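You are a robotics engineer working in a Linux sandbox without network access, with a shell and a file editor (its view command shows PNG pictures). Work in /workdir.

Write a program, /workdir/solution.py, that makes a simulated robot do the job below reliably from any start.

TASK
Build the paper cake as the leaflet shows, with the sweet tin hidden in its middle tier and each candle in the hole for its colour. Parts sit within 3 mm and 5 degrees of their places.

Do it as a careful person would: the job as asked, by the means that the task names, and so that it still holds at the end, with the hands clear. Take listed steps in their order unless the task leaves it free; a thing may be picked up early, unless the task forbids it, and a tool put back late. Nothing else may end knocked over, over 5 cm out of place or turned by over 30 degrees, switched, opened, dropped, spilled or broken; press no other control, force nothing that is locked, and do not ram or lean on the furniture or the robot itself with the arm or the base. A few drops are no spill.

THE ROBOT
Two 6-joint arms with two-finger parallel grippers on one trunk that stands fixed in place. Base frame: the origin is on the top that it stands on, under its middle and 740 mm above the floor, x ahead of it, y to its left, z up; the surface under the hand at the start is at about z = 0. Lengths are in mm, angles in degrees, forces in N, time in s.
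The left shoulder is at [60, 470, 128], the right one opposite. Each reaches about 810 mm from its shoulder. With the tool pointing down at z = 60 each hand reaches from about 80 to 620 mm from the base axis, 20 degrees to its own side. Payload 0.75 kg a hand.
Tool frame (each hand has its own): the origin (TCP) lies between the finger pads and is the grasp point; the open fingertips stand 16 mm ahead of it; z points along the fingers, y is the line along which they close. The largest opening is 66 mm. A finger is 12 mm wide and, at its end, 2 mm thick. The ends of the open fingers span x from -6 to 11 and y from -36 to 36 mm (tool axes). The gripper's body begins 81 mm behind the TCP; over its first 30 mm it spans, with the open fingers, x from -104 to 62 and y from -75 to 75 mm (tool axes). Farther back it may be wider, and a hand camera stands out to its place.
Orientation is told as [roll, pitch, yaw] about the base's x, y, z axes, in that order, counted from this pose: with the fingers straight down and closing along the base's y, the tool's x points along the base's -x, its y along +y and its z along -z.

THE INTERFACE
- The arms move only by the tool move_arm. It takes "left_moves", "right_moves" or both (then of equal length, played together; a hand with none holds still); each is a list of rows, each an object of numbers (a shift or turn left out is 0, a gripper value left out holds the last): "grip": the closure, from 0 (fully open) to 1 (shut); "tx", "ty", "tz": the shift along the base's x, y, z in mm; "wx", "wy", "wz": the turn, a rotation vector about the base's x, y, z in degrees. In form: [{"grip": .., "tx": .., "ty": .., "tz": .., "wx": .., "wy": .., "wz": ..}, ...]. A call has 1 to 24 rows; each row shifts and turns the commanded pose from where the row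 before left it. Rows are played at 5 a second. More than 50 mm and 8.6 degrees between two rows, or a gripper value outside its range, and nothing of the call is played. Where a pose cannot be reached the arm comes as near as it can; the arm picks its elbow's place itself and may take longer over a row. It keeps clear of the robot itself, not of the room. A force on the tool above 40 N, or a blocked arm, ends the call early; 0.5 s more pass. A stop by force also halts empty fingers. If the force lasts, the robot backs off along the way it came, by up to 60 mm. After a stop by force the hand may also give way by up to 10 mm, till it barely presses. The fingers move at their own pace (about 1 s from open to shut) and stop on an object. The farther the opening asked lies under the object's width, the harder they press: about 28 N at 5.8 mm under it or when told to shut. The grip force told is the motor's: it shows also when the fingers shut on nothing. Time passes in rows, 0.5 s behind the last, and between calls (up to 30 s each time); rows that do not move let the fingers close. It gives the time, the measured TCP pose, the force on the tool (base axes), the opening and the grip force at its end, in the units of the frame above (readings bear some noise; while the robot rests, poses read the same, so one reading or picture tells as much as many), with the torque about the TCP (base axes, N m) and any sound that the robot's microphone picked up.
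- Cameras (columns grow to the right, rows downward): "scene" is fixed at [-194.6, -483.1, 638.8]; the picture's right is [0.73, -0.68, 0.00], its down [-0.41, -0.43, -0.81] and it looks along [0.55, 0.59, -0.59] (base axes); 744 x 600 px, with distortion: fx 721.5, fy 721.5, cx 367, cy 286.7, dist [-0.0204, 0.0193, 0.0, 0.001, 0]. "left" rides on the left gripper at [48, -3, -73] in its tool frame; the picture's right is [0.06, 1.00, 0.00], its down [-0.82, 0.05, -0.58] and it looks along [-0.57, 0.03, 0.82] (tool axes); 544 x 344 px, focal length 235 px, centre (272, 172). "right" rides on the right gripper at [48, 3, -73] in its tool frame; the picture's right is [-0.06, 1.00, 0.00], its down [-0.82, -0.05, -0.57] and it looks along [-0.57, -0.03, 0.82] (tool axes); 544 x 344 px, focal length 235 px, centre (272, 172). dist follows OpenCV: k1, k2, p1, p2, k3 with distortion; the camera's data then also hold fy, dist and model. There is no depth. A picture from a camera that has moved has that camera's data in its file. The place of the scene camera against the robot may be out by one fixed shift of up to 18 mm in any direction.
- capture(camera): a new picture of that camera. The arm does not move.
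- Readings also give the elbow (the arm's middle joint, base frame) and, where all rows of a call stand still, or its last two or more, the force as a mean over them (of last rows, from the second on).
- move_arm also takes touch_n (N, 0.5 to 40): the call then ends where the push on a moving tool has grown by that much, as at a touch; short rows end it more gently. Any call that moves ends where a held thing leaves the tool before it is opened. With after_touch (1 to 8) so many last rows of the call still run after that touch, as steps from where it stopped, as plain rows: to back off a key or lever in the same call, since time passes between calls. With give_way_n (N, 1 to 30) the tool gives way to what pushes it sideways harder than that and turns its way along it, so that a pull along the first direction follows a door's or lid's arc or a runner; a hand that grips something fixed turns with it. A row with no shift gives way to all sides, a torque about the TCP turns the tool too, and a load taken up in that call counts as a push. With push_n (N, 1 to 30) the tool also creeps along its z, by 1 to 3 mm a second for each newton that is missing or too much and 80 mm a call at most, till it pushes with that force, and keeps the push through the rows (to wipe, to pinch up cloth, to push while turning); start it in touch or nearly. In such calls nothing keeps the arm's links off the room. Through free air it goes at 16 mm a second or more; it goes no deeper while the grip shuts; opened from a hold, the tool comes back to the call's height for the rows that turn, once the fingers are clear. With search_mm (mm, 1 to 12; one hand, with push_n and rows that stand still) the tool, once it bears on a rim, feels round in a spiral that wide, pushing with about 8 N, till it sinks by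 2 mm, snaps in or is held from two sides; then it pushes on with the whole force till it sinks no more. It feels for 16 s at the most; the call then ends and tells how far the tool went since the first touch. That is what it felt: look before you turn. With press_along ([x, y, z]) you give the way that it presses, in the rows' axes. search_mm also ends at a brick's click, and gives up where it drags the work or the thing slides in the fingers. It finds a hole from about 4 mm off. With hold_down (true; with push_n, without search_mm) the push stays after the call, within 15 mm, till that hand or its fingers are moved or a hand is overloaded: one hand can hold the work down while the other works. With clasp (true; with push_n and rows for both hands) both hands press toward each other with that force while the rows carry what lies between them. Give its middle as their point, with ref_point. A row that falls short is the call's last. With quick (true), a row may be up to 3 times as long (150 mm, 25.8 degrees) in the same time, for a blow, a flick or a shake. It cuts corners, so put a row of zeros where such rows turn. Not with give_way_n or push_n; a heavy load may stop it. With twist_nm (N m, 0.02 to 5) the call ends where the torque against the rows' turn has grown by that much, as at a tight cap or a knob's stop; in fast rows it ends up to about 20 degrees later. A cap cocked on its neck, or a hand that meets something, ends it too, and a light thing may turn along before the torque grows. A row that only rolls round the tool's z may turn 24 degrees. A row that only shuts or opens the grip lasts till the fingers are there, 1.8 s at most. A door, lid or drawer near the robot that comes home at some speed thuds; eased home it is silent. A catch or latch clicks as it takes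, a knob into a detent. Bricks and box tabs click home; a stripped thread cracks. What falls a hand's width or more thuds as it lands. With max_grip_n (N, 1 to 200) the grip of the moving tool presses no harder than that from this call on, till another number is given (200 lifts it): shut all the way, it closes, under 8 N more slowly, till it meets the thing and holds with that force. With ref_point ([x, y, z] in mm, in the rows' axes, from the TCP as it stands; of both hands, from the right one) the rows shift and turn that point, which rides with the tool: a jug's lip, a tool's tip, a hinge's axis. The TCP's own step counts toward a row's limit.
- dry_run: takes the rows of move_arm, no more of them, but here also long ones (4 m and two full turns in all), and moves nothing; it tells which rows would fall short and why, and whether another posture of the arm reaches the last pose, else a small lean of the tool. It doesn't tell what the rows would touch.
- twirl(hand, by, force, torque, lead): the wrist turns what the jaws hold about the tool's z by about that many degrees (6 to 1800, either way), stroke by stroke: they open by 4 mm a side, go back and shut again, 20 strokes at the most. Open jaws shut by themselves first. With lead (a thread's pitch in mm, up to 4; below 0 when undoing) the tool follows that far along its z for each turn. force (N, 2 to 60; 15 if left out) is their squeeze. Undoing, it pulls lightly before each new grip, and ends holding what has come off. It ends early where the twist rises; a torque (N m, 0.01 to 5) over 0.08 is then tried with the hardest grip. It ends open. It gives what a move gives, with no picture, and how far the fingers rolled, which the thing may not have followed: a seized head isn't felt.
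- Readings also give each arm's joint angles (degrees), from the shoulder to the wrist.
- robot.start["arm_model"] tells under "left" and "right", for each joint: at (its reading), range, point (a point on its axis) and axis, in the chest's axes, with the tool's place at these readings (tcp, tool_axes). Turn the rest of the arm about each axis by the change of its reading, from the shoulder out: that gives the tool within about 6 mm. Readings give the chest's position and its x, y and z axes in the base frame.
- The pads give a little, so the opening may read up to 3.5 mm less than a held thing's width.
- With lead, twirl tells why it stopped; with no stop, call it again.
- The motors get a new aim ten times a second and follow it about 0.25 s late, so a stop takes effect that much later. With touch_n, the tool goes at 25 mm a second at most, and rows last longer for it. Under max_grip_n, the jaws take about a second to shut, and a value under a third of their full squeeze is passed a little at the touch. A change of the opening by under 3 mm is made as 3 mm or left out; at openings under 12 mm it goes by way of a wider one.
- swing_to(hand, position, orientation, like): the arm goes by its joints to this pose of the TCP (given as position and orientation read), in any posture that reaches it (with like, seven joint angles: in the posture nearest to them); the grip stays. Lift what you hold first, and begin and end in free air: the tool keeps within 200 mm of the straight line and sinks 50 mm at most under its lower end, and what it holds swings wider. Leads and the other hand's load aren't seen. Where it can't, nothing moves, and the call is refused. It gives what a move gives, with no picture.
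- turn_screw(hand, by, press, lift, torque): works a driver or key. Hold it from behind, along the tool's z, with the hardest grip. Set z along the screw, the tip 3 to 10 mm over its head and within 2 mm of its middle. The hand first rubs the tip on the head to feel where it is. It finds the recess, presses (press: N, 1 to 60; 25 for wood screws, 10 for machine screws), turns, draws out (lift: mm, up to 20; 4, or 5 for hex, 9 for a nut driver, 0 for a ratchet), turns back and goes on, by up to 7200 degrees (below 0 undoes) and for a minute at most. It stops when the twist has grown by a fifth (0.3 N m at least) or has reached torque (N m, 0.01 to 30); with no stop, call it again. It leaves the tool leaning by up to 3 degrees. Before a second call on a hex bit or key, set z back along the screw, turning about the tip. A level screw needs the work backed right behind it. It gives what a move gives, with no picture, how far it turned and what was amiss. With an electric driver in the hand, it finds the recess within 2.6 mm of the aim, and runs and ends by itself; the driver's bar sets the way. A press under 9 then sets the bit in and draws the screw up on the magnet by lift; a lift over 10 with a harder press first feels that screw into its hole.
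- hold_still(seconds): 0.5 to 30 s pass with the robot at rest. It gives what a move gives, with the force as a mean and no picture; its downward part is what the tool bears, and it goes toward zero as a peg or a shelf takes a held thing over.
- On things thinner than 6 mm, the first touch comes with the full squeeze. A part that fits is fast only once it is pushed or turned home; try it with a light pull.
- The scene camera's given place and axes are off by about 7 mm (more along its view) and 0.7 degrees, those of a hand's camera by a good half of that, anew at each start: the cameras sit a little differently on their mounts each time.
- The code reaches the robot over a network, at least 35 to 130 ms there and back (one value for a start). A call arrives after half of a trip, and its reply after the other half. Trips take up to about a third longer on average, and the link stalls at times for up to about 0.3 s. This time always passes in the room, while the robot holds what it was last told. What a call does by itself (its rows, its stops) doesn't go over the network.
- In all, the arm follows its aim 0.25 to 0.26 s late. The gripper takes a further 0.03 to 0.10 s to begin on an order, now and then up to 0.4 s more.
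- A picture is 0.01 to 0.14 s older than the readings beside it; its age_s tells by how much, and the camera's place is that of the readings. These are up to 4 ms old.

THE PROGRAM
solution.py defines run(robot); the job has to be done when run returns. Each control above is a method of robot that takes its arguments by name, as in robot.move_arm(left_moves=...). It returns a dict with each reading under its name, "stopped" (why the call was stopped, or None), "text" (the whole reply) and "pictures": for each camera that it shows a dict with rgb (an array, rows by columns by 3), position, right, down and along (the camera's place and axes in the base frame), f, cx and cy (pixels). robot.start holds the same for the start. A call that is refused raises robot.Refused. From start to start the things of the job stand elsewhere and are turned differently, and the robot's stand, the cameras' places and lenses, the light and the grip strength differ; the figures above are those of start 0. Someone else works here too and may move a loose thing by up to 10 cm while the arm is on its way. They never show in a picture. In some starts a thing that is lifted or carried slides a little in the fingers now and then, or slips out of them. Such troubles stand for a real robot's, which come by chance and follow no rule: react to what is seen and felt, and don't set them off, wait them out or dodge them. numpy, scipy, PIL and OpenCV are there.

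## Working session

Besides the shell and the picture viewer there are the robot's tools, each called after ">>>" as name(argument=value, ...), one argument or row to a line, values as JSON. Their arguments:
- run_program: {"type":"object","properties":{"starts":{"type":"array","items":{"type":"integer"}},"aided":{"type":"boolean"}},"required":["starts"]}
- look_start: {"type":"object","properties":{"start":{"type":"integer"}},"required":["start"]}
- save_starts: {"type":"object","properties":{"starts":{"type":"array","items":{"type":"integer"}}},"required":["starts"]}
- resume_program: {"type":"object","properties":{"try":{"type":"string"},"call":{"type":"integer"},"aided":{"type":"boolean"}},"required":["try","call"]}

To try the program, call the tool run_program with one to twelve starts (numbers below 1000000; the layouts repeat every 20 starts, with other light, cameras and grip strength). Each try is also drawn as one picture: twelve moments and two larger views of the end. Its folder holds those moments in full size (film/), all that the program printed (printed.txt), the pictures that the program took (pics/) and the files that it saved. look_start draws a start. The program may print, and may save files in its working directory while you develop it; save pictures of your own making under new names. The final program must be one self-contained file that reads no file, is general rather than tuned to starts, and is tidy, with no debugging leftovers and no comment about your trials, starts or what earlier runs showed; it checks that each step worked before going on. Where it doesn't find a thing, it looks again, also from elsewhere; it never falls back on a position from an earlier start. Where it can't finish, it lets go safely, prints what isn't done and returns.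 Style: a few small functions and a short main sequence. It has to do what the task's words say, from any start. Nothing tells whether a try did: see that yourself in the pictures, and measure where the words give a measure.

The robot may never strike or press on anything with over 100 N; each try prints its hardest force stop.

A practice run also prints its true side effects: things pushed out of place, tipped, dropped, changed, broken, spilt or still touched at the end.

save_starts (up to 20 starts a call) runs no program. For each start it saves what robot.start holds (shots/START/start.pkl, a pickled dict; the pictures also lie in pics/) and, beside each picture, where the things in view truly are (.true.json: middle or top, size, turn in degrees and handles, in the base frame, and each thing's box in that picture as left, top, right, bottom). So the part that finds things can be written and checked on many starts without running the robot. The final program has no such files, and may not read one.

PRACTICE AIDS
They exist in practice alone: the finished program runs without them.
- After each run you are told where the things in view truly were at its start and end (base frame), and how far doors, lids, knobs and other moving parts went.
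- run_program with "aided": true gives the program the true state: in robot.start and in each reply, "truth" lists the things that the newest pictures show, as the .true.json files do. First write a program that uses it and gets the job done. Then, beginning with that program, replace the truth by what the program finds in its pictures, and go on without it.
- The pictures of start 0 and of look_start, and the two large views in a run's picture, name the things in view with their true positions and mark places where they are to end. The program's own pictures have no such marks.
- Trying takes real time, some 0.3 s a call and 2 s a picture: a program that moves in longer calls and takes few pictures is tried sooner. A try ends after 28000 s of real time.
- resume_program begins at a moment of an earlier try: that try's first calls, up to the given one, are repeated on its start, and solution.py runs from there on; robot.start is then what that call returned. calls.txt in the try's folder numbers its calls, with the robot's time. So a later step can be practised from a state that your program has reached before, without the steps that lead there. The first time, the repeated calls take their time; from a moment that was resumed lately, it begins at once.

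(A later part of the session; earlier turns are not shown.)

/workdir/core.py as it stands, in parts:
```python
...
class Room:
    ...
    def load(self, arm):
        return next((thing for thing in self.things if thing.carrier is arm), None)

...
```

```bash
cd /workdir && cat src/g_*.py src/h_*.py src/i_*.py src/y_*.py
```

```text
# ---------------------------------------------------------------- finding the things

def wall_at(x):
    return frame(spin(2, -np.pi / 2) @ spin(0, np.radians(-30)), [x, 0, 0])


def survey(room):
    """Pictures of the whole working area, from new places each time."""
    pictures = []
    for arm in room.arms:
        for x, y in ((420, 330), (260, 330), (210, 150), (380, 190)):
            pictures += room.view(arm, np.array([x, y * np.sign(arm.shoulder[1]), 20]), 250, 2, steep=0.8)
    return pictures


def likely(find):
    return find.share > 0.27 and find.covered > max(0.5 - find.share, 0)


def take_stock(room, shapes):
    """Puts a thing into the room for each of the shapes, looking again while any is missing."""
    for _ in range(4):
        pictures, room.pictures = room.pictures + survey(room), []
        cake = find_cake(room)
        if np.abs(cake - room.cake.pose).max() > 8:
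            room.cake.put(cake)
            continue
        for shape in dict.fromkeys(shapes):
            for find in recognise(shape, pictures, room.things) if len(room.all(shape)) < shapes.count(shape) else []:
                known, found = room.all(shape), Thing(shape, find.pose)
                if likely(find) and len(known) < shapes.count(shape) and all(
                        norm(other.middle - found.middle) > shape.size for other in known):
                    room.things.append(found)
                    note("stock", found, find)
        if all(len(room.all(shape)) == shapes.count(shape) for shape in shapes):
            break


def get_to_know(room):
    """Finds the cake, learns the arms' errors on it, and then finds everything else."""
    wall = Thing(BACK_WALL, wall_at(470))
    room.things += [wall, room.cake]
    room.cake.put(find_cake(room))
    wall.put(wall_at(max(470, room.cake.middle[0] + 110)))
    if not any(learn_arms(room) for _ in range(4)):
        raise Trouble("the looks at the cake base do not agree")
    take_stock(room, [DRUM, TOP_TIER, LID, TIN, STAR, *[ROSE] * 4, *CANDLES.values(), TRAY, TRAY])
    for tray in room.all(TRAY):
        if sum(norm(thing.middle - tray.middle) < 150 for thing in room.things if thing.shape in CANDLES.values()) > 2:
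            tray.shape = RACK_TRAY
    farthest = max(apply(thing.pose, thing.shape.hull)[:, 0].max() for thing in room.things if thing is not wall)
    wall.put(wall_at(max(farthest + 15, wall.pose[0, 3])))
    room.floor = 30


def seek(room, thing):
    """Searches for a thing that is not where it was: first around that place, then everywhere."""
    others, pictures = room.without(thing), []
    for search in range(3):
        pictures += survey(room) if search else room.view(room.nearer_arm(thing.middle), thing.middle * [1, 1, 0.3], 260, 4)
        for find in recognise(thing.shape, pictures, others):
            if likely(find):
                return thing.put(find.pose)
    raise Trouble(f"the {thing.shape.name} is nowhere to be seen")


def examine(room, arm, thing):
    """Looks closely at a thing, and corrects its pose and those of its neighbours."""
    pictures = room.view(arm, thing.middle, 105 + 1.3 * thing.shape.size, 3, thing)
    others = room.without(thing)
    for other in others:
        if other.carrier is None and len(other.shape.edges) and distance([other], thing.middle[None], 80)[0] < 60:
            doubt = [3, 3, 3, 3, 3, 3] if other.shape is ROSE else [0.1, 0.1, 1, 2, 2, 0.5]
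            fitted = fit(other, pictures, room.things, doubt)
            if fitted.share > 0.4 and fitted.count > 30:
                other.put(fitted.pose)
    find = max(assess(thing.shape, thing.pose, pictures, others), identify(thing.shape, thing.middle, pictures, others),
               key=lambda find: find.score)
    note("examine", thing, find, pictures)
    if not likely(find):
        seek(room, thing)
        raise Trouble(f"the {thing.shape.name} had moved")
    thing.put(find.pose)


# ---------------------------------------------------------------- choosing grips and ways

SPARE, LET_GO = 10, 6  # how much wider than a thing the fingers open to take it and to leave it
HOP_COST = 2.0
Hop = namedtuple("Hop", "arm grip seat next_arm")


class Seat(Thing):
    """A place for a thing: on the table, or on a base into whose rim it slides by depth."""

    def __init__(self, pose, base=None, depth=0):
        super().__init__(None)
        self.base, self.depth = base, depth
        self.put(pose, base)

    def turned(self, turn):
        return Seat(self.pose @ turn, self.base, self.depth)


def opened(hold, spare):
    return np.clip(hold.width + spare, 13, WIDEST)


def sample_grips(thing):
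    """Tool poses in the thing's frame. If it is held already, the first is the present one."""
    hold, count = thing.shape.hold, 4000
    most_lean = 1.25 if tilt(thing.pose) < 15 else np.pi
    turns = leaning(0, RANDOM.uniform(-most_lean, most_lean, count))
    middles = np.c_[np.zeros(count), hold.offset * RANDOM.choice([-1, 1], count), RANDOM.uniform(hold.low, hold.high, count)]
    grips = frame(turns, middles - RANDOM.uniform(-3, 12, (count, 1)) * turns[..., 2])
    grips = grips[looseness(hold, grips) < 2][:int(190 * most_lean ** 1.5)]
    if isinstance(thing.carrier, Arm):
        grips[0] = inverse(thing.local)
    return grips


def looseness(hold, grips):
    """A cost for each grip that grows as less of the thing lies on the pads."""
    heights = np.arange(hold.low, hold.high, 0.5)
    x, _, z = np.moveaxis(apply(inverse(grips), heights[:, None] * UP), -1, 0)
    length = 0.5 * ((z < 14) & (z > -15) & (np.abs(x) < 9.5 - 0.35 * z)).sum(-1)
    return (10 / (length + 0.1)) ** 2


def awkwardness(room, arm, thing, pose, grips, spare):
    """A cost for each grip and yaw with the thing at a pose: it grows as the hand comes nearer to anything."""
    hold = thing.shape.hold
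    tools = pose @ frame(spin(2, hold.yaws)) @ grips[:, None]
    others = room.without(thing)
    opening = opened(hold, spare)
    ease = np.where(tools[..., 2, 2] < -0.3, 2.5, 0)
    keep = ease > 0
    tips = apply(tools[keep], [[x, side * (opening / 2 + 1), 15] for x in (-4, 4) for side in (1, -1)])
    ease[keep] *= np.minimum(distance(others, tips, 3), tips[..., 2]).min(1) > 1.5
    for height in (0, HOVER, 20):
        keep = ease > 0.3
        ease[keep] *= arm.reaches(arm.solve(shifted(tools[keep], height * UP)), 0.05)
        keep = ease > 0.3
        joints = arm.solve(shifted(tools[keep], height * UP))
        centres, radii = arm.body(joints, opening)
        clear = (distance([Thing(thing.shape, pose)], centres, 50) - radii).min(1) > 1.5
        gaps = room.gaps(arm, joints, opening, others, alone=True)
        ease[keep] = np.minimum(ease[keep], clear * (gaps / (2.5 + 0.3 * radii)).min(1))
    return np.where(ease > 0.3, (0.8 / np.maximum(ease, 0.3)) ** 2 + 0.6 * (1 + tools[..., 2, 2]), np.inf)


def free_spots(room, thing):
    """Up to four spots on the table between the arms that have room for a thing, the best first."""
    spots = np.c_[RANDOM.uniform([120, -260], [420, 260], (600, 2)), np.full(600, 5)]
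    room_there = distance(room.without(thing), spots, 80) - np.ptp(thing.shape.hull[:, 0]) / 2
    merit = np.where(room_there > 22, 2.5 * room_there - norm(spots - [260, 0, 0], axis=1), -np.inf)
    best = []
    while len(best) < 4 and merit.max() > -np.inf:
        best.append(spots[merit.argmax(), :2])
        merit[norm(spots[:, :2] - best[-1], axis=1) < 55] = -np.inf
    return best


def resting_places(room, thing, seat):
    """Places where a thing can be left for the other hand, or for another grip."""
    if thing.shape is STAR:
        return [seat.turned(frame(spin(2, yaw))) for yaw in np.radians([30, 60, 90, 120, 150])]
    turns = [(0, 0)] + [(yaw, 90) for yaw in range(0, 360, 45) if tilt(thing.pose) > 30] + [(0, 180)] * int(tilt(thing.pose) > 135)
    return [Seat(pose) for spot in free_spots(room, thing)
            for pose in resting(thing.shape, np.array([[*spot, 0, *turn] for turn in turns]))]


def plan(room, thing, seat):
    """The first hop of the easiest way to bring a thing to its seat, if need be by way of resting places."""
    grips = sample_grips(thing)
    loose = looseness(thing.shape.hold, grips)
    stations, tables = [Seat(thing.pose), seat], []
    for last_chance in (False, True):
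        stations += resting_places(room, thing, seat) if last_chance else []
        tables += [[awkwardness(room, arm, thing, station.pose, grips, LET_GO if station is seat else SPARE) for arm in room.arms]
                   for station in stations[len(tables):]]
        easiest = np.min(tables, -1)  # by station, arm and grip
        if isinstance(thing.carrier, Arm):
            easiest[0] = np.inf
            easiest[0, room.arms.index(thing.carrier), 0] = loose[0] = 0
        hops = easiest[:, None] + easiest + loose + HOP_COST
        total, onward = dijkstra(np.minimum(hops.min((2, 3)), 1e6).T, True, 1, True)
        if total[0] < 2.2 * HOP_COST:
            break
    if total[0] >= 1e6:
        raise Trouble(f"no way to bring the {thing.shape.name} to its place")
    stop = onward[0]
    side, grip = np.unravel_index(hops[0, stop].argmin(), hops.shape[2:])
    taken, left = (frame(spin(2, thing.shape.hold.yaws[tables[k][side][grip].argmin()])) for k in (0, stop))
    if isinstance(thing.carrier, Arm):
        taken = np.eye(4)
    next_side = side if stop == 1 else hops[stop, onward[stop]].min(1).argmin()
    plan.info = (total[0], stop, onward[stop], easiest[0, side, grip], easiest[stop, side, grip], loose[grip])
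    return Hop(room.arms[side], taken @ grips[grip], stations[stop].turned(left @ inverse(taken)), room.arms[next_side])


# ---------------------------------------------------------------- taking and leaving things

LANDMARK_DOUBTS = [0.2, 0.2, 0.3, 1.5, 1.5, 1.5], [0.05, 0.05, 0.05, 0.7, 0.7, 0.7]


def confirm(room, arm, thing):
    """One more look, to be sure that the thing has not moved."""
    picture = arm.look()
    fitted = fit(thing, [picture], room.things, [2, 2, 2, 2, 2, 2], (5, 3, 2))
    across = np.cross(apply(fitted.pose, thing.shape.middle) - thing.middle, unit(thing.middle - picture.camera[:3, 3]))
    note("confirm", thing, fitted)
    if fitted.share < 0.15 or norm(across) > 3:
        raise Trouble(f"the {thing.shape.name} is not where it was")


def holds(arm, thing):
    return -4.5 < arm.opening - thing.shape.hold.width < 3 and arm.opening > 1


def pick(room, arm, thing, grip):
    target = thing.pose @ grip
    room.park(arm.other)
    arm.open_to(opened(thing.shape.hold, SPARE))
    room.travel(arm, arm.solve(shifted(target, HOVER * UP)))
    confirm(room, arm, thing)
    for height in (30, 18, 8, 2, 0):
        arm.line(shifted(target, height * UP))
        note("down", arm.pose[:3, 3] - target[:3, 3] - height * UP)
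        if height < 30 and arm.pose[2, 3] > target[2, 3] + height + 3.5:
            raise Trouble(f"the fingers cannot get down to the {thing.shape.name}")
    miss = to_six(inverse(arm.pose) @ target)
    arm.grasp()
    note("gripped", thing, arm.opening, miss)
    if not holds(arm, thing):
        raise Trouble(f"the fingers missed the {thing.shape.name}")
    thing.put(arm.pose @ to_pose(miss * [0, 1, 0, 1, 0, 1]) @ inverse(grip), arm)
    arm.line(shifted(arm.pose, HOVER * UP))


def measure_held(room, arm, thing, base, pictures):
    """Finds how the held thing lies against the base that it is to go on, whatever the arms' errors are."""
    if base:
        follow_cake(room, pictures)
    for picture in pictures:
        for landmark, doubt in zip(dict.fromkeys([room.cake, base or room.cake]), LANDMARK_DOUBTS):
            seen = fit(Thing(landmark.shape, landmark.pose), [picture], room.without(landmark), doubt, (6, 3, 2),
                       frame(place=thing.pose[:3, 3]))
            if seen.count > 20 and seen.share > 0.3:
                picture.correction = landmark.pose @ inverse(seen.pose) @ picture.correction
        picture.correction = arm.pose @ inverse(picture.hands[arm]) @ picture.correction
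    slips = arm.pose @ to_pose(RANDOM.normal(size=(800, 6)) * [0, 12, 0, 4, 0, 5]) @ thing.local
    guesses = thing.pose, slips[cover(thing.shape, slips, pictures).argmax()]
    kept, slipped = (fit(thing, pictures, room.things, [0.7, 4, 0.7, 3, 1.5, 3], (6, 3, 2, 2), arm.pose, guess)
                     for guess in guesses)
    fitted = slipped if slipped.count > 1.3 * kept.count + 4 else kept
    note("held", thing, fitted, pictures, fitted is slipped)
    if fitted.share < 0.15:
        raise Trouble(f"cannot see how the {thing.shape.name} lies in the hand")
    turned = norm(to_six(inverse(thing.pose) @ fitted.pose)[:3])
    thing.put(fitted.pose, arm)
    if turned > 9:
        raise Trouble(f"the {thing.shape.name} has turned in the hand")


def set_down(room, arm, thing, seat):
    """Lowers a held thing into its seat. Where it meets the rim, it is lifted and tried a little to one side."""
    def above(height):
        return shifted(seat.pose, height * UP) @ inverse(thing.local)

    room.park(arm.other)
    room.travel(arm, arm.solve(above(HOVER)))
    for attempt in range(21):
        if attempt % 3 == 0:
            arm.line(above(seat.depth + 16))
            pictures = room.view(arm.other, seat.pose[:3, 3] + (seat.depth + 9) * UP, 160, 2, thing, 0.5, arm.pose[:3, [2]].T)
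            measure_held(room, arm, thing, seat.base, pictures + [arm.look()])
        arm.line(above(seat.depth + 4), 4)
        foot, inward = thing.local[:3, 3], unit((arm.shoulder - seat.pose[:3, 3]) * [1, 1, 0])
        aside = 0.4 * inward + 0.33 * attempt ** 0.5 * spin(2, 2.4 * attempt) @ inward  # a pressed foot slides outward
        arm.line_up(foot, seat.pose[:3, 3] + (seat.depth + 2) * UP + aside, 0.3 if seat.depth else 0.8)
        note("settled", thing.pose[:3, 3] - seat.pose[:3, 3], tilt(thing.pose))
        halfway = seat.pose[2, 3] + seat.depth / 2
        lag = arm.lower(foot, halfway, 2.2 + 0.07 * attempt) if seat.depth else 0
        note("lowered", thing.pose[:3, 3] - seat.pose[:3, 3], tilt(thing.pose))
        if not seat.depth or thing.pose[2, 3] < halfway:
            arm.shift([0.7 * arm.lower(foot, seat.pose[2, 3] - 5, 3) * UP])
            note("home", thing, thing.pose[:3, 3] - seat.pose[:3, 3], tilt(thing.pose), f"attempt {attempt}")
            return let_go(arm, thing, LET_GO if seat.base else SPARE)
        arm.hoist(lag + 6)
    raise Trouble(f"the {thing.shape.name} does not go in")


def let_go(arm, thing, spare):
    thing.put(thing.pose)
    arm.open_to(opened(thing.shape.hold, spare))
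    arm.line(shifted(arm.pose, HOVER * UP))


def lay_aside(room, arm, thing):
    """Lays a held thing on a free spot of the table, tilted as it is."""
    centres, radii = arm.balls()
    lowest = min((centres[:, 2] - radii).min(), apply(thing.pose, thing.shape.hull)[:, 2].min())
    turned = frame(spin(2, np.radians(np.arange(0, 360, 15)))) @ shifted(arm.pose, -np.r_[thing.middle[:2], lowest])
    poses = np.array([shifted(turned, [*spot, 1]) for spot in free_spots(room, thing)]).reshape(-1, 4, 4)
    poses = poses[arm.reaches(arm.solve(poses)) & arm.reaches(arm.solve(shifted(poses, HOVER * UP)))]
    if not len(poses):
        raise Trouble(f"there is no room to lay the {thing.shape.name} down")
    best = poses[room.gaps(arm, arm.solve(poses), WIDEST, room.without(thing), alone=True).mean(1).argmax()]
    room.park(arm.other)
    room.travel(arm, arm.solve(shifted(best, HOVER * UP)))
    arm.line(best)
    let_go(arm, thing, SPARE)


def recover(room, thing, regrip):
    """After trouble: opens hands that hold nothing, lifts both clear and, for a new grip, lays the thing down."""
    for arm in room.arms:
        if thing.carrier is arm:
            arm.grasp()
            if not holds(arm, thing):
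                thing.put(thing.pose)
        if not room.load(arm) and arm.opening < opened(thing.shape.hold, LET_GO) - 2:
            arm.open_to(opened(thing.shape.hold, SPARE))
        if room.gaps(arm, arm.joints[None], arm.opening, room.things).min() < 8:
            arm.line(shifted(arm.pose, 30 * UP), 4)
    if regrip and thing.carrier in room.arms:
        lay_aside(room, thing.carrier, thing)


def in_place(thing, seat):
    off = inverse(seat.pose) @ thing.pose
    yaw = np.degrees(np.arctan2(abs(off[1, 0]), abs(off[0, 0]))) * (thing.shape is STAR)
    note("in place?", thing, apply(off, thing.shape.middle) - thing.shape.middle, tilt(off), yaw)
    most_off, most_turn = (3.5, 7) if seat.base.shape is CAKE and seat.depth > 8 else (2.6, 4.5)
    return norm(apply(off, thing.shape.middle) - thing.shape.middle) < most_off and np.hypot(tilt(off), yaw) < most_turn


def advance(room, arm, thing, seat):
    """Makes the next hop toward the seat if it is this arm's. Returns the arm whose turn it is then."""
    hop = plan(room, thing, seat)
    note("plan", thing, hop, plan.info)
    if thing.carrier is not hop.arm:
        if hop.arm is not arm:
            return hop.arm
        pick(room, arm, thing, hop.grip)
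    set_down(room, hop.arm, thing, hop.seat)
    return hop.next_arm


def bring(room, thing, seat):
    """Takes a thing to its seat, hop by hop, till a close look shows it there."""
    thing.put(thing.pose)
    arm, troubles = room.nearer_arm(thing.middle), 0
    for _ in range(20):
        try:
            if thing.carrier not in room.arms:
                examine(room, arm, thing)
                if in_place(thing, seat):
                    return thing.put(thing.pose, room.cake)
            arm = advance(room, arm, thing, seat)
        except Trouble as trouble:
            print(trouble)
            troubles += 1
            with contextlib.suppress(Trouble):
                recover(room, thing, regrip=troubles % 3 == 0)
            if troubles == 9:
                break
    raise Trouble(f"the {thing.shape.name} could not be put in its place")


# ---------------------------------------------------------------- the job

def steps(room):
    """The leaflet's steps: a shape, the shape that it goes on, where on that, and how deep it slides in."""
    yield TIN, CAKE, BOSS_TOP * UP, 0
    yield DRUM, CAKE, TIER_TOP * UP, BOSS_TOP - TIER_TOP
    yield LID, DRUM, 36 * UP, 6
    yield TOP_TIER, LID, 10 * UP, 14
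    yield STAR, TOP_TIER, 20 * UP, 18
    for paint, hole in CANDLE_HOLES.items():
        yield CANDLES[paint], CAKE, hole - 15 * UP, 15
    for hole in sorted(ROSE_HOLES, key=lambda hole: -apply(room.cake.pose, hole)[1]):
        yield ROSE, CAKE, hole - 8.3 * UP, 8.3


def next_loose(room, shape):
    """A thing of this shape that is not yet on the cake, the one that lies worst first."""
    if all(thing.carrier for thing in room.all(shape)):
        take_stock(room, PARTS)
    loose = [thing for thing in room.all(shape) if not thing.carrier]
    if not loose:
        raise Trouble(f"the {shape.name} is nowhere to be seen")
    return max(loose, key=lambda thing: tilt(thing.pose))


def build(room):
    """Does the steps in their order. Returns the seat of each thing."""
    seats = {}
    for shape, base_shape, place, depth in steps(room):
        thing, base = next_loose(room, shape), room.all(base_shape)[0]
        seats[thing] = Seat(frame(room.cake.pose[:3, :3], apply(base.pose, place)), base, depth)
        bring(room, thing, seats[thing])
    return seats


def look_over(room, seats):
    """Looks at the finished cake from its corners and puts right any decoration that has shifted."""
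    corners = apply(room.cake.pose, ROSE_HOLES + 40 * UP)
    pictures = [picture for corner in corners for picture in room.view(room.nearer_arm(corner), corner, 230, 2)]
    with contextlib.suppress(Trouble):
        follow_cake(room, pictures)
    for thing, seat in seats.items():
        if thing.shape not in (TIN, DRUM, LID, TOP_TIER):
            seen = fit(thing, pictures, room.things, [1, 1, 1, 1, 1, 1])
            note("over", thing, seen)
            if seen.share < 0.2 or not in_place(Thing(thing.shape, seen.pose), seat):
                bring(room, thing, seat)


def stand_back(room):
    """Lays down whatever a hand still holds and takes both hands clear."""
    for arm in sorted(room.arms, key=lambda arm: not room.load(arm)):
        with contextlib.suppress(Trouble):
            if room.load(arm):
                lay_aside(room, arm, room.load(arm))
            room.park(arm)


def run(robot):
    room = Room(robot)
    try:
        get_to_know(room)
        look_over(room, build(room))
    except Trouble as trouble:
        missing = Counter(PARTS) - Counter(thing.shape for thing in room.things if thing.carrier is room.cake)
        print(f"Not done, as {trouble}. Still to be placed:", ", ".join(shape.name for shape in missing.elements()))
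    stand_back(room)
```

```bash
cd /workdir && cat dev.py ed.py sm.sh nt.sh t19.py exp3.py; ls
```

```text
"""dev logging around core"""
import sys,pickle,time,json; sys.path.insert(0,'/workdir')
import core
from core import *
np.set_printoptions(precision=2,suppress=True,linewidth=170)
rad=np.radians
LOG=[];MOVES=[];G=dict(tag='',room=None)
def tag(t): G['tag']=t
_look=Arm.look
def look(s):
    cap=s.robot.capture;box={}
    class R:
        def capture(_,**k): box['o']=cap(**k);return box['o']
    r=s.robot;s.robot=R();p=_look(s);s.robot=r;o=box['o'];room=G['room']
    sh=dict(o['pictures'][s.side])
    LOG.append(dict(call=len(RAW)-1,tag=G['tag'],side=s.side,shot=sh,read=s.read.copy(),opening=s.opening,truth=o.get('truth'),mount=s.mount,all={b.side:(b.read.copy(),b.opening) for b in room.arms},
        things=[(t.shape.name,t.pose,'arm' if isinstance(t.carrier,Arm) else None if t.carrier is None else 'cake') for t in room.things]));p.n=len(LOG)-1
    return p
Arm.look=look
_init=Room.__init__
RAW=[]
class Spy:
    def __init__(s,r): s.r=r;s.start=r.start;s.Refused=r.Refused;RAW.append(('start',{},s.strip(r.start)))
    def strip(s,o): return {k:({c:{a:b for a,b in p.items() if a!='rgb'} for c,p in v.items()} if k=='pictures' else v) for k,v in o.items()}
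    def __getattr__(s,n):
        def f(**k):
            o=getattr(s.r,n)(**k);RAW.append((n,k,s.strip(o)));return o
        return f
def init(s,robot): _init(s,Spy(robot));G['room']=s
Room.__init__=init
def save():
    room=G['room'];cake=[t for t in room.things if t.shape is CAKE]
    pickle.dump(dict(raw=RAW,log=LOG,moves=MOVES,cake=cake[0].pose if cake else None,errors={a.side:a.errors for a in room.arms}),open('log.pkl','wb'))
NAMES={'sweet tin':TIN,'middle tier drum':DRUM,'tier lid':LID,'top tier':TOP_TIER,'star topper':STAR,'paper rose':ROSE,**{p+' paper candle':s for p,s in CANDLES.items()}}

import builtins
OUT=open('notes.txt','w')
def true_of(th):
    return ''
def fmt(w,th=None):
    if isinstance(w,np.ndarray): return str(w.round(1)).replace('  ',' ').replace('[ ','[')
    if isinstance(w,Thing): return w.shape.name
    if isinstance(w,Find): return f"c{w.covered:.2f} s{w.share:.2f} t{tilt(w.pose):.1f} mid{apply(w.pose,th.shape.middle).round(1)} moved{(apply(w.pose,th.shape.middle)-th.middle).round(1)}"
    if isinstance(w,Fit):
        ax=th.carrier.pose if isinstance(th.carrier,Arm) else frame(place=th.middle)
        return f"s{w.share:.2f} n{w.count} d{to_six(inverse(ax)@w.pose@inverse(th.pose)@ax).round(1)} tip{(w.pose[:3,3]-th.pose[:3,3]).round(2)}"
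    if isinstance(w,Hop):
        g=w.grip;return f"{w.arm.side} lean{np.degrees(np.arctan2(g[2,0],-g[2,2]))*-1:.0f} z{g[2,3]:.0f} to{w.seat.pose[:3,3].round()} t{tilt(w.seat.pose):.0f}"
    if isinstance(w,list): return ' '.join(f"#{p.n}:{(apply(p.correction,th.pose[:3,3])-th.pose[:3,3]).round(1)}" for p in w)
    if isinstance(w,tuple): return str(np.array(w).round(1))
    if isinstance(w,float): return f'{w:.1f}'
    return str(w)
import os;os.makedirs('ov',exist_ok=True)
def overlay(name,pics,th,pose,size=220):
    room=G['room'];keep=th.local;th.put(pose,th.carrier);ims=[]
    for p in pics:
        mid=th.middle-(8*UP if isinstance(th.carrier,Arm) else 0);r=int(max(1.3*th.shape.size,25)*p.focal/norm(p.camera[:3,3]-mid));c=p.pixels(apply(inverse(p.camera),mid));s=size/2/max(r,5)
        M=np.array([[-s,0,size/2+s*c[0]],[0,-s,size/2+s*c[1]]]);im=cv2.warpAffine((255*np.clip(p.rgb[...,::-1],0,1)**.7).astype(np.uint8),M,(size,size),flags=cv2.INTER_CUBIC)
        for t in room.things:
            if len(t.shape.edges) and (t is th or t is room.cake or t.carrier is room.cake):
                rows=p.match(t,2,[o for o in room.things if o.shape is not STAR or t.shape is not STAR])
                ok=(rows[:,7]>0)&(np.abs((rows[:,:3]*rows[:,3:6]).sum(1)-rows[:,6])<.9)
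                for (x,y),g in zip(p.pixels(apply(inverse(p.camera),rows[:,:3]))@M[:,:2].T+M[:,2],ok):
                    if 0<=x<size and 0<=y<size: im[int(y):int(y)+2,int(x):int(x)+2]=((0,255,0) if t is th else (255,255,0)) if g else (255,0,255)
        cv2.putText(im,f'{name} #{p.n}',(2,10),0,.35,(0,255,255));ims.append(im)
    th.local=keep
    for k,im in enumerate(ims): cv2.imwrite(f'ov/{len(RAW)-1:04d}_{name.replace(" ","_")}_{k}.jpg',im,[1,92])
def note(*w):
    th=next((x for x in w if isinstance(x,Thing)),None);pics=next((x for x in w if isinstance(x,list)),None);f=next((x for x in w if isinstance(x,(Fit,Find))),None)
    if pics and th and f: overlay(w[0]+' '+th.shape.name,pics,th,f.pose)
    if w[0]=='examine': w=w[:3]
    if w[0] in('held','settled','gripped') : w=w+(true_of(th),) if th else w
    th=next((x for x in w if isinstance(x,Thing)),None);G['tag']=w[0]
    print(f'[{len(RAW)-1} #{len(LOG)-1}]',*[fmt(x,th) for x in w],file=OUT,flush=True)
core.note=note
def pr(*w): builtins.print(*w);note('TROUBLE',*[str(x) for x in w])
core.print=pr
MODE=json.load(open('/workdir/mode.json'))
_steps=core.steps
import re
def steps(room):
    for s in _steps(room):
        if re.search(MODE.get('only','.'),s[0].name): yield s
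core.steps=steps
def verdict(robot):
    T=robot.capture(camera='scene').get('truth')
    if not T: return
    for side in('left','right'): T=T+[t for t in robot.capture(camera=side)['truth'] if not any(u['name']==t['name'] and u['centre']==t['centre'] for u in T)]
    c=[t for t in T if t['name']=='paper cake base'][0];G_=inverse(frame(spin(2,rad(c['yaw'])),c['centre'][:2]+[0]));out=[]
    for t in T:
        sh=NAMES.get(t['name']);p=apply(G_,t['centre'])
        if sh is None: continue
        want={TIN:[0,0,77],DRUM:[0,0,81.2],LID:[0,0,108],TOP_TIER:[0,0,125],STAR:[0,0,163]}.get(sh)
        if sh is ROSE: want=min(ROSE_HOLES,key=lambda h:norm(h-p))+4*UP
        if want is None: want=CANDLE_HOLES[sh.name.split()[0]]+23*UP
        out.append(f"{sh.name.split()[0]}:{norm(p-want):.1f}/{t['tilt']}"+(f"/y{(t['yaw']-c['yaw']+90)%180-90:.0f}" if sh is STAR else ''))
    note('VERDICT',' '.join(out))
def run(robot):
    try: core.run(robot)
    finally: save();note('cpu',time.process_time());verdict(robot)
def sub(f,*pairs):
    s=open('/workdir/src/'+f).read()
    for a,b in zip(pairs[::2],pairs[1::2]):
        assert a in s,(f,a)
        s=s.replace(a,b)
    open('/workdir/src/'+f,'w').write(s)
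def cut(f,a,b,new):
    s=open('/workdir/src/'+f).read();i=s.index(a);j=s.index(b,i) if b else len(s)
    open('/workdir/src/'+f,'w').write(s[:i]+new+s[j:])
#!/bin/bash
# sm.sh RUNNO : summary
for d in runs/$1_start*; do echo "== ${d#runs/} $(grep cpu $d/notes.txt | cut -d' ' -f3-) hops $(grep -c home $d/notes.txt) tries $(grep home $d/notes.txt | awk '$NF>0{printf "%s:%s ",$4,$NF}')"
grep VERDICT $d/notes.txt | cut -d' ' -f4- | tr ' ' '\n' | awk -F'[:/]' '{n++; if($2>1.9||$3>2||$1=="star")printf "%s ",$0} END{print "n="n}'
grep TROUBLE $d/notes.txt | sed 's/ #[0-9]*//; s/TROUBLE //' | cut -c1-80 | uniq -f1 -c | sed 's/^ *//' | head -${2:-12}; done
#!/bin/bash
# nt.sh RUN from to [excl regex]
awk -v a=$2 -v b=$3 '{n=substr($1,2)+0; if(n>=a&&n<=b)print}' runs/$1/notes.txt | grep -vE "${4:-zzzz}" | sed 's/  */ /g; s/-0\. /0 /g; s/\([0-9]\)\. /\1 /g; s/\([0-9]\)\.\]/\1]/g' | cut -c1-170
import sys,pickle,re,numpy as np
for run in sys.argv[1:]:
    d=pickle.load(open(f'runs/{run}/log.pkl','rb'));print('==',run)
    cake={}
    for e in d['log']:
        for t in e['truth'] or []:
            if t['name']=='paper cake base': cake[e['call']]=(t['centre'][0],t['centre'][1],t['yaw'])
    ks=sorted(cake);line='';last=None
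    for l in open(f'runs/{run}/notes.txt'):
        n=int(l[1:].split()[0]);w=l.split('] ',1)[1].strip();w=re.sub(r'\s+',' ',w)
        if w.startswith('plan'): print(line) if line else 0;line=' '.join(w.split()[1:5])[:32]+':'
        elif w.startswith('held'):
            c=cake[max(k for k in ks if k<=n)]
            line+=f' |M{n}'+(f'{np.subtract(c,last).round(1)}' if last and c!=last else '');last=c
        elif w.startswith('settled'): s=np.array(re.findall(r'-?\d+\.\d*',w)[:3],float)
        elif w.startswith('lowered'):
            t=np.array(re.findall(r'-?\d+\.\d*',w)[:3],float);line+=f' ({s[0]:.1f},{s[1]:.1f} z{t[2]:.0f})'
        elif w.startswith('home'): line+=' HOME'+w[w.index('['):w.index(']')+1]
        elif w.startswith('TROUBLE'): line+=' !'+w[8:30]
    print(line)
import sys;sys.path.insert(0,'/workdir')
from core import *
import pickle
np.set_printoptions(precision=2,suppress=True,linewidth=170)
def backs(a,H):
    rates=(a.solve(shifted(a.pose,np.eye(3)))-a.joints).T[:3];ways=np.array([np.copysign(1,a.lead[0]),1,1])
    return np.linalg.solve(rates,-ways*np.maximum(2.6*DEAD_BAND[:3]+H*ways*rates[:,2],0))
def loopA(a,back,corr,H=8): a.shift([H*UP+back-corr,0*UP,-.6*back,-.4*back,*descent(H)])
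def loopB(a,back,corr,H=8):
    up=a.tool(a.joints-[0,np.radians(2.4),0,0,0,0]);sh=up[:3,3]-a.pose[:3,3];rv=to_six(up@inverse(a.pose))[:3]
    rows=[np.r_[sh,rv],np.r_[H*UP+back-corr-sh,-rv]]+[np.r_[s,0,0,0] for s in(0*UP,-.6*back,-.4*back,*descent(H),0*UP)]
    a.lead[1:3]=DEAD_BAND[1:3];a.send(rows)
def run(robot):
    room=Room(robot);rng=np.random.default_rng(0);room.things.append(Thing(BACK_WALL,wall_at(470)))
    for a,xy,lean in ((room.arms[1],(400,40),50),(room.arms[1],(370,-20),27),(room.arms[0],(330,60),25),(room.arms[0],(380,100),0)):
        room.park(a.other);v=np.array([*xy,0])-a.shoulder*[1,1,0];out=unit(v);B=np.array([out,np.cross(UP,out),UP])
        T=frame(leaning(np.arctan2(v[1],v[0]),np.radians(lean)),[*xy,150]);room.floor=60;room.travel(a,a.solve(shifted(T,40*UP)));a.line(T)
        foot=apply(inverse(T),T[:3,3]-45*UP);place=apply(T,foot)
        back=backs(a,8);loopA(a,back,0*UP);p0=apply(a.pose,foot);tr=[]
        for k in range(6): a.shift([(8*UP+back)/6]);tr.append(B@(apply(a.pose,foot)-p0))
        a.shift([-.6*back,-.4*back,*descent(8)]);dq=a.solve(shifted(a.pose,8*UP+back))-a.joints
        print(a.side,lean,'rad',np.array(tr)[:,0],'z',np.array(tr)[:,2],'model',B@(apply(a.tool(a.joints+dq*[0,0,0,1,1,1]),foot)-apply(a.pose,foot)))
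        for name,loop,h in(('A',loopA,8),('B',loopB,2.5)):
            R=[];N=[];M=[]
            for t in range(9):
                a.hoist(8);aim=place+np.r_[rng.normal(size=2)*.5,0];a.line(shifted(T,(h+3)*UP),4);back=backs(a,8);miss=apply(a.pose,foot)-aim-h*UP
                for n,gain in enumerate((.7,1,.7,.6,.6,.6,.6)):
                    loop(a,back,gain*miss);miss=apply(a.pose,foot)-aim-h*UP
                    if n>1: M.append(B@miss)
                    if norm(miss*[1,1,.15])<.3: break
                    miss[2]*=gain>.6 or miss[2]<0
                a.shift(descent(max(apply(a.pose,foot)[2]-aim[2],1.5)));R.append(B@(apply(a.pose,foot)-aim));N.append(n+1)
            print(' ',name,'loops',np.mean(N).round(1),'end mean',np.mean(R,0),'sd',np.std(R,0),'late sd',np.std(M,0) if M else '')
__pycache__
build.sh
core.py
dev.py
e1.py
ed.py
exp.py
exp2.py
exp3.py
fake.py
kin.py
meas.py
mode.json
mont.py
nt.sh
old
ov.py
pics
runs
shots
show.py
sm.sh
solution.py
src
start0
t10.py
t11.py
t12.py
t13.py
t14.py
t15.py
t16.py
t17.py
t18.py
t19.py
t20.py
t21.py
t22.py
t23.py
t24.py
t25.py
t26.py
t27.py
t28.py
t29.py
t3.py
t4.py
t5.py
t6.py
t7.py
t8.py
t9.py
v
```

```bash
cd /workdir; cat runs/02[012]_*/notes.txt | grep gripped | awk '{ $1="";$2="";$3=""; print}' | sed 's/\[.*//; s/[a-z]* candle/candle/' | awk '{v=$NF; $NF=""; a[$0]=a[$0]" "v} END{for(k in a)print k":"a[k]}' | cut -c1-500; echo; cat runs/022_*/notes.txt | grep ' over ' | sed 's/.* over //; s/[a-z]* candle/candle/' | awk '{a[$1]=a[$1]" "$2} END{for(k in a)print k":"a[k]}'; cat runs/022_*/notes.txt | grep ' held ' | sed 's/.* held //; s/[a-z]* candle/candle/; s/sweet //; s/top //' | awk '{a[$1]=a[$1]" "substr($2,3)} END{for(k in a)print k":"a[k]}' | cut -c1-600
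```

```text
lid : 34.7 34.0 34.1 34.8 34.8 34.8 34.7 34.0 34.8 34.0
drum : 1.2 1.3 1.2 2.1 1.2 2.2 1.0 2.0 1.0 2.0 1.5 1.2
sweet tin : 42.9 42.6 42.8 42.9 42.9 42.9 42.8 42.5 42.9 42.6
star : 7.4 7.4 7.6 7.5 7.5 7.7 7.5 7.5 7.4 7.4 7.4
candle : 10.8 10.9 10.9 10.8 10.9 10.9 10.9 10.9 10.5 10.9 10.9 10.9 10.9 10.9 10.5 10.9 10.5 10.8 10.8 10.8 10.8 10.6 10.8 10.8 10.8 11.0 10.9 10.8 10.8 10.8 10.8 10.8 10.8 10.8 10.6 10.9 10.9 10.9 10.9 10.7 10.9 10.9 10.9 10.9 10.7 10.7 11.0 10.7 10.7 10.7 10.7 10.7 11.0 10.9 10.8 10.8 10.8 10.8 10.7 10.8 10.7 10.9 10.5 10.9 10.9 10.9 10.9 10.5 10.9 10.9 10.8 10.8 11.0 10.8 11.0 11.0 10.8 10.8 10.7 10.7 10.7 10.7 10.7 10.7 10.7 10.7 10.7 10.9 10.9 10.8 10.8 10.8 10.8 10.8 10.8 10.8
rose : 25.4 25.8 25.8 25.4 25.2 25.7 25.4 25.4 25.7 25.7 25.4 25.4 25.4 25.7 25.3 25.6 25.8 25.8 25.8 25.6 25.8 26.2 26.0 25.2 25.2 25.5 25.5 26.0 25.2 25.5 25.2 25.8 25.5 25.5 25.5 25.8 25.7 25.2 25.8 25.2 25.3 25.5 25.5 26.0 25.5 25.2 25.8 25.5 25.2 25.2 25.2 25.2 25.2 25.5 25.5 25.2 25.5 25.2 25.5 25.9 26.3 25.3 25.5 25.3 25.5 26.4 26.0 25.9 25.4 25.5
top tier : 51.9 52.2 51.7 52.0 52.2 51.7 51.3 51.5 51.4 52.1

rose: s0.57 s0.58 s0.58 s0.50 s0.71 s0.59 s0.54 s0.61 s0.42 s0.47 s0.43 s0.55 s0.47 s0.58 s0.49 s0.54 s0.56 s0.51 s0.54 s0.58 s0.42 s0.51 s0.50 s0.56
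star: s0.59 s0.57 s0.50 s0.44 s0.44 s0.25
candle: s0.67 s0.66 s0.79 s0.70 s0.75 s0.53 s0.79 s0.75 s0.63 s0.70 s0.73 s0.74 s0.66 s0.76 s0.59 s0.48 s0.65 s0.72 s0.60 s0.62 s0.79 s0.62 s0.55 s0.71 s0.72 s0.73 s0.75 s0.81 s0.64 s0.56 s0.68 s0.72 s0.74 s0.70 s0.73 s0.64 s0.43 s0.65 s0.66 s0.61 s0.62 s0.80
rose: .31 .30 .39 .46 .41 .48 .48 .40 .25 .24 .51 .54 .31 .45 .50 .48 .27 .47 .45 .47 .52 .40 .49 .35 .39 .43 .22 .50 .13 .23 .49 .44 .45 .31 .40 .26 .49 .31 .24 .21 .27 .32 .30 .29 .31 .51 .55 .45 .59 .28 .32 .32 .24 .37 .39 .35 .23 .33 .38 .32 .22 .25 .24 .15 .23 .17 .16 .14 .48 .28 .30 .33
star: .45 .52 .51 .49 .47 .41 .43
drum: .52 .48 .55 .53 .37 .53
tin: .66 .59 .51 .43 .58 .60
tier: .49 .57 .59 .49 .44 .67
lid: .72 .43 .59 .50 .61 .41
candle: .46 .51 .41 .30 .50 .66 .59 .61 .58 .33 .50 .50 .56 .65 .51 .51 .55 .62 .62 .44 .43 .56 .34 .50 .31 .43 .44 .52 .57 .58 .60 .63 .54 .54 .32 .48 .39 .45 .43 .44 .43 .43 .51 .59 .61 .53 .40 .64 .64 .64 .55 .46 .63 .59 .55 .61 .53 .36 .38 .54 .47 .53 .38 .50 .52 .56 .52
```

```bash
cd /workdir && ./sm.sh 022 30
```

```text
== 022_start10 cpu 93.5 hops 19 tries top:2 yellow:1 green:9 pink:3 rose:14 
star:1.4/0/y0 n=15
1 [1130] the fingers cannot get down to the rose
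== 022_start5 cpu 95.9 hops 22 tries star:1 green:5 purple:1 rose:1 rose:1 rose:1 
star:1.0/0/y-1 rose:2.0/0 rose:2.0/0 n=13
1 [151] no free way for the right arm
2 [576] the fingers cannot get down to the yellow candle
1 [980] the rose had moved
== 022_start6 cpu 94.6 hops 19 tries orange:3 yellow:1 green:9 blue:5 purple:6 rose:6 rose:8 
star:1.4/0/y0 n=15
1 [191] the fingers missed the drum
== 022_start7 cpu 92.7 hops 19 tries purple:2 pink:2 rose:4 
star:1.0/0/y1 n=15
1 [191] the fingers missed the drum
1 [848] the fingers cannot get down to the pink candle
1 [942] the rose had moved
1 [1009] cannot see how the rose lies in the hand
== 022_start8 cpu 92.4 hops 21 tries star:2 orange:3 yellow:3 pink:1 rose:1 rose:13 
star:1.0/0/y0 n=14
1 [439] no free way for the left arm
1 [616] the fingers cannot get down to the yellow candle
== 022_start9 cpu 117.1 hops 21 tries drum:1 star:1 blue:3 rose:1 rose:1 rose:3 
star:1.0/0/y-30 n=15
1 [1044] the rose had moved
2 [1361] the rose does not go in
2 [1650] cannot see how the rose lies in the hand
1 [1775] no way to bring the rose to its place
```

```bash
cd /workdir && cat > t30.py <<'E'
import sys,pickle,numpy as np
run,lo,hi=sys.argv[1],int(sys.argv[2]),int(sys.argv[3])
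d=pickle.load(open(f'runs/{run}/log.pkl','rb'));last=None;out=[]
for k,(n,a,o) in enumerate(d['raw']):
    if lo<=k<=hi and 'left_opening' in o:
        v=(o['left_opening'],o['right_opening'])
        if last is None or np.abs(np.subtract(v,last)).max()>.25: out.append(f'{k}:{v[0]}/{v[1]}');last=v
print(' '.join(out))
E
python3 t30.py 022_start9 1000 1800; python3 t30.py 022_start7 900 1100;  ./nt.sh 022_start9 1040 1800 "miss|lower|down|settled|cake|confirm|in place" | cut -c1-110 | head -70
```

```text
1000:25.3/66.0 1011:32.3/66.0 1017:66.0/66.0 1053:66.0/36.0 1062:66.0/35.4 1063:66.0/25.5 1080:66.0/35.5 1081:66.0/36.5 1091:36.4/36.5 1100:26.4/36.5 1107:26.4/66.0 1176:26.1/66.0 1317:25.7/66.0 1446:25.4/66.0 1596:25.1/66.0 1623:36.1/66.0 1626:66.0/66.0 1633:36.0/66.0 1641:26.0/66.0 1763:25.7/66.0 1781:35.8/66.0 1784:65.7/66.0 1792:36.1/66.0 1800:25.9/66.0
900:11.0/65.5 911:17.0/65.5 916:66.0/65.5 951:66.0/35.5 960:66.0/25.2 978:66.0/36.2 990:36.5/36.2 998:25.2/36.2 1005:25.2/66.0 1036:32.2/66.0 1042:66.0/66.0 1061:66.0/36.5 1071:66.0/25.2 1086:66.0/36.2 1100:36.5/36.2
[1044 #211] TROUBLE the rose had moved
[1052 #214] examine rose c1.00 s0.62 t177.5 mid[ 193.3 -116.8 14.5] moved[-0.1 0.6 0.7]
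[1052 #214] plan rose right lean147 z6 to[145 -41 13] t90 [12.4 7 1 1.9 1.3 1 ]
[1064 #215] gripped rose 25.5 [0.2 0.2 0.1 0.5 -1.6 1 ] 
[1074 #218] held rose s0.59 n75 d[ 1.6 -2.3 1 0.7 0.2 -0.1] tip[-0.49 -0.15 -0.62] #216:[0 -0.6 -0.8] #217:[ 0
[1079 #218] home rose [0.8 1.5 0.5] 89.1 attempt 0
[1090 #221] examine rose c0.61 s0.39 t39.5 mid[136.9 -28.6 8.3] moved[-8.6 -0.6 -5.6]
[1090 #221] plan rose left lean-39 z28 to[410 52 5] t0 [ 4.3 1 -9999 0.7 0.3 1.2]
[1101 #222] gripped rose 26.4 [-0.1 -0.2 0.1 0.3 0.3 -0.2] 
[1112 #225] held rose s0.28 n42 d[-0.2 -1.2 -0.2 1.7 0.5 -2.4] tip[-0.3 0.92 2.82] #223:[-0.7 -0.2 -0.4] #224:
[1148 #228] held rose s0.32 n42 d[-0.1 4.1 -0.1 -0.6 0.5 0.3] tip[-1.07 -1.22 -0.1 ] #226:[ 0.3 -0.2 4.6] #227
[1188 #231] held rose s0.32 n40 d[ 0.3 -2.1 0.2 0.2 -0.4 0.3] tip[ 0.77 0.45 -0.29] #229:[ 0.3 -0.3 1.3] #230:
[1223 #234] held rose s0.24 n33 d[ 0.2 1 0.1 -0.4 -0.2 -0.1] tip[ 0.22 -0.19 -0.01] #232:[ 1.4 -0.2 3 ] #233:[
[1261 #237] held rose s0.37 n46 d[-0.2 -0.4 -0.1 -0.2 0.7 -0.4] tip[-0.57 0.81 0.2 ] #235:[ 0.9 -0.1 4 ] #236:
[1298 #240] held rose s0.39 n50 d[ 0.1 4.8 0.1 -0.1 -0.1 0.5] tip[-0.63 -2.31 0.11] #238:[ 0.5 -0.2 2.5] #239:
[1336 #243] held rose s0.35 n41 d[-0.1 4.7 -0.1 -1.6 0.5 0.2] tip[-0.8 -0.61 -0.51] #241:[ 0.3 -1.1 2.7] #242:
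[1361 #243] TROUBLE the rose does not go in
[1363 #243] plan rose left lean-29 z27 to[410 52 5] t0 [ 2.8 1 -9999 0 0.8 0 ]
[1374 #246] held rose s0.23 n27 d[ 0 2 0 -1.3 -1.4 -0.4] tip[ 1.36 -0.47 -0.13] #244:[-0.3 0.9 -0.3] #245:[-0.
[1409 #249] held rose s0.33 n41 d[ 0 -8 0 2 0.9 0.1] tip[0.39 2.18 0.74] #247:[-0.3 -0.3 3 ] #248:[-0.1 -0.1 0
[1441 #252] held rose s0.38 n47 d[ 0.1 -1 0.1 0.4 -0.2 0.4] tip[ 0.15 -0.27 -0.19] #250:[-0.1 -0.3 0.9] #251:[
[1478 #255] held rose s0.32 n32 d[ 0.3 4.5 0.2 -1 -0.3 -0.3] tip[-0.28 -1.14 0.09] #253:[0.2 0.2 0.8] #254:[0 
[1516 #258] held rose s0.22 n30 d[ 0.1 -0.8 0.1 -0.3 -0.3 -0.1] tip[ 0.65 0.29 -0.14] #256:[ 1.6 -0.7 2 ] #257
[1551 #261] held rose s0.25 n30 d[ 0.3 2.5 0.2 -0.6 0.7 -0.1] tip[-0.85 -0.2 -0.05] #259:[0.1 0.3 1 ] #260:[-0
[1590 #264] held rose s0.24 n33 d[ 0.2 5.2 0.1 -1.1 -0.8 -0.2] tip[-0.05 -1.65 0.01] #262:[ 0.8 -0.2 2.5] #263
[1616 #264] TROUBLE the rose does not go in
[1632 #267] examine rose c0.51 s0.37 t7.1 mid[150.8 78.5 7.1] moved[-0.7 16.8 -5.6]
[1632 #267] plan rose left lean18 z28 to[412 51 5] t0 [ 3.5 1 -9999 0.1 0.4 1 ]
[1642 #268] gripped rose 26.0 [0.1 0.2 -0.1 2 0.5 0.4] 
[1650 #271] held rose s0.15 n22 d[-0.1 5.8 0 -0.4 1.3 -1.9] tip[2.99 1.91 2.1 ] #269:[-0.4 0.1 0.3] #270:[-0.3
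[1650 #271] TROUBLE cannot see how the rose lies in the hand
[1652 #271] plan rose left lean19 z29 to[411 51 5] t0 [ 2.3 1 -9999 0 0.3 0 ]
[1662 #274] held rose s0.23 n33 d[-0.2 -0.5 0.1 1.1 1.6 -3.9] tip[2.56 0.67 3.37] #272:[-0.2 0.9 -0.9] #273:[-
[1697 #277] held rose s0.17 n29 d[-0.2 -6.5 0.1 1.2 1 -0.3] tip[-0.07 -2.06 -0.15] #275:[0.2 0.1 0.7] #276:[ 0
[1734 #280] held rose s0.16 n24 d[ 0.2 -6 0 0.1 0.1 -0.9] tip[-1.36 -2.06 0.6 ] #278:[0.4 0.5 1.3] #279:[ 0 0 
[1773 #283] held rose s0.14 n20 d[ 0.3 -1.1 0 0.4 -0.1 0 ] tip[-0.2 0.02 -0.12] #281:[ 0.2 -0.3 0.7] #282:[-0.
[1773 #283] TROUBLE cannot see how the rose lies in the hand
[1775 #283] TROUBLE no way to bring the rose to its place
[1791 #286] examine rose c0.67 s0.50 t39.4 mid[144.2 105.2 9.9] moved[ 2.2 -0.7 -2.5]
[1791 #286] plan rose left lean-47 z27 to[411 51 5] t0 [ 3.6 1 -9999 0.1 0.4 1.1]
```

```bash
cd /workdir && cat t23.py; cat meas.py | head -40; python3 - <<'E'
import json,glob,collections
T=collections.Counter();ex=None
for s in range(20):
    seen=set()
    for f in glob.glob(f'shots/{s}/**/*.true.json',recursive=True):
        d=json.load(open(f));d=d if isinstance(d,list) else d.get('things',d)
        for t in d:
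            if t['name']=='paper rose' and tuple(t['centre']) not in seen: seen.add(tuple(t['centre']));T[(t.get('tilt'),t['centre'][2])]+=1;ex=t
print(sorted(T.items()));print(ex)
E
```

```text
from meas import *
from t20 import scene
import re,collections,time
def cases(run):
    d,A,P=load('runs/'+run);L=open(f'runs/{run}/notes.txt').read().split('\n')
    for i,l in enumerate(L):
        if '] held' in l and '] cake' in L[i-1]:
            n=int(re.match(r'\[\d+ #(\d+)\]',l)[1]);yield n,A,P[n-2:n+1],L[i+1:]
def setup(A,ps):
    p=ps[-1];T,cake=scene(p);arm=p.arm
    for a in A.values(): a.read,a.opening=p.e['all'][a.side]
    th=[t for t,(n,_,c) in zip(T,p.e['things']) if c=='arm'][0];th.put(th.pose,arm)
    room=Room.__new__(Room);room.things=T;room.cake=cake;room.arms=tuple(A.values())
    for q in ps: q.correction=np.eye(4)
    base={LID:DRUM,TOP_TIER:LID,STAR:TOP_TIER}.get(th.shape,CAKE)
    return room,arm,th,room.all(base)[0]
if __name__=='__main__':
  rng=np.random.default_rng(0);S=[]
  core.note=lambda *w: S.append(w)
  def lost(room): raise Trouble('lost')
  core.find_cake=lost
  for run in sys.argv[1:]:
    bad=0;tot=0;lost_=0;cor=[];sh=[];cn=[];t0=time.time()
    for n,A,ps,L in cases(run):
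        res=[]
        for k in range(3):
            room,arm,th,base=setup(A,ps);del S[:]
            if k: a=rng.uniform(0,7);room.cake.put(room.cake.pose@to_pose(np.array([0,0,rng.normal()*1.5,6*np.cos(a),6*np.sin(a),0])))
            try: measure_held(room,arm,th,base,ps)
            except Trouble as e: res.append(None);continue
            res.append((inverse(base.pose)@th.pose)[:3,3])
            if k==0: cor+=[apply(p.correction,th.pose[:3,3])-th.pose[:3,3] for p in ps];sh.append(S[0][2].share);cn.append(S[-1][2].count)
        for r in res[1:]:
            tot+=1
            if r is None or res[0] is None: lost_+=1
            elif norm(r-res[0])>.7: bad+=1;print(' ',n,th.shape.name,(r-res[0]).round(1))
    print(run,f'{tot} bad {bad} lost {lost_} corr rms',np.sqrt((np.array(cor)**2).mean(0)),'max',np.abs(cor).max(0),'share',np.percentile(sh,[0,10,50]),'count',np.mean(cn).round(1),f'{time.time()-t0:.0f}s')
from core import *
import core,pickle,sys
from mont import mont
np.set_printoptions(precision=2,suppress=True,linewidth=170)
rad=np.radians
class FakeRobot:
    def __init__(s,k=0): s.start=pickle.load(open(f'/workdir/shots/{k}/start.pkl','rb'))
def load(run,k=None):
    d=pickle.load(open(run+'/log.pkl','rb'))
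    k=int(run.split('start')[-1])%20
    r=FakeRobot(k);A={s:Arm(r,s) for s in('left','right')}
    A['left'].other,A['right'].other=A['right'],A['left']
    for s in A: A[s].errors=d['errors'][s]
    P=[]
    for e in d['log']:
        a=A[e['side']];a.other.read,a.other.opening=e['all'][a.other.side];a.read=e['read'];a.mount=e.get('mount',a.mount);a.opening=e['opening'];p=Picture(a,e['shot']);p.e=e;P.append(p)
    return d,A,P
def tool(A,e,side):
    a=A[side];return a.base@forward(e['all'][side][0]+rad(a.errors[:6]))[0]
def rectify(p,T,u,v,o,ur,vr,res=.1):
    """image on plane through o (frame T) with axes u,v; grid lines every 5"""
    us=np.arange(ur[0],ur[1],res);vs=np.arange(vr[1],vr[0],-res)
    pts=np.array(o)+us[None,:,None]*np.array(u)+vs[:,None,None]*np.array(v)
    px=p.pixels(apply(inverse(p.camera)@T,pts)).astype(np.float32)
    im=cv2.remap(p.e['shot']['rgb'][...,::-1].copy(),px[...,0],px[...,1],cv2.INTER_CUBIC)
    im=(255*(im/255.)**.6).astype(np.uint8);ov=im.copy()
    st=10 if ur[1]-ur[0]>70 else 5
    for x in range(int(np.ceil(ur[0]/st))*st,int(ur[1]),st):
        c=int((x-ur[0])/res);cv2.line(ov,(c,0),(c,im.shape[0]),(255,255,0));cv2.putText(im,str(x),(c+1,10),0,.33,(0,255,255)) if x%(2*st)==0 else 0
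    for y in range(int(np.ceil(vr[0]/st))*st,int(vr[1]),st):
        c=int((vr[1]-y)/res);cv2.line(ov,(0,c),(im.shape[1],c),(255,255,0));cv2.putText(im,str(y),(1,c-1),0,.33,(0,255,255)) if y%(2*st)==0 else 0
    return cv2.addWeighted(im,.8,ov,.2,0)
NAMES={'sweet tin':TIN,'middle tier drum':DRUM,'tier lid':LID,'top tier':TOP_TIER,'star topper':STAR,'paper rose':ROSE,**{p+' paper candle':s for p,s in CANDLES.items()}}
def truth(d,k):
    T=[]
    src=json.load(open(f'/workdir/shots/{k%20}/pics/000_scene.true.json'))['things']+[t for e in d['log'] for t in (e['truth'] or [])]
    for t in src:
        if not any(u['name']==t['name'] and (t['name']!='paper rose' or norm(np.subtract(u['centre'],t['centre']))<5) for u in T): T.append(t)
    return T
def true_things(d,k):
[((0, 12.0), 29), ((0, 20.0), 3), ((0, 23.0), 4), ((8, 22.0), 3), ((33, 20.0), 1), ((38, 19.0), 1), ((40, 19.0), 5), ((41, 11.0), 2), ((64, 21.0), 2), ((90, 13.0), 5), ((180, 12.0), 1), ((180, 20.0), 5)]
{'name': 'paper rose', 'centre': [339.0, -222.0, 20.0], 'size': [27.0, 27.0, 24.0], 'yaw': -48.0, 'tilt': 180, 'foot_top_z': [8.0, 33.0], 'box': [463, 292, 478, 307]}
```

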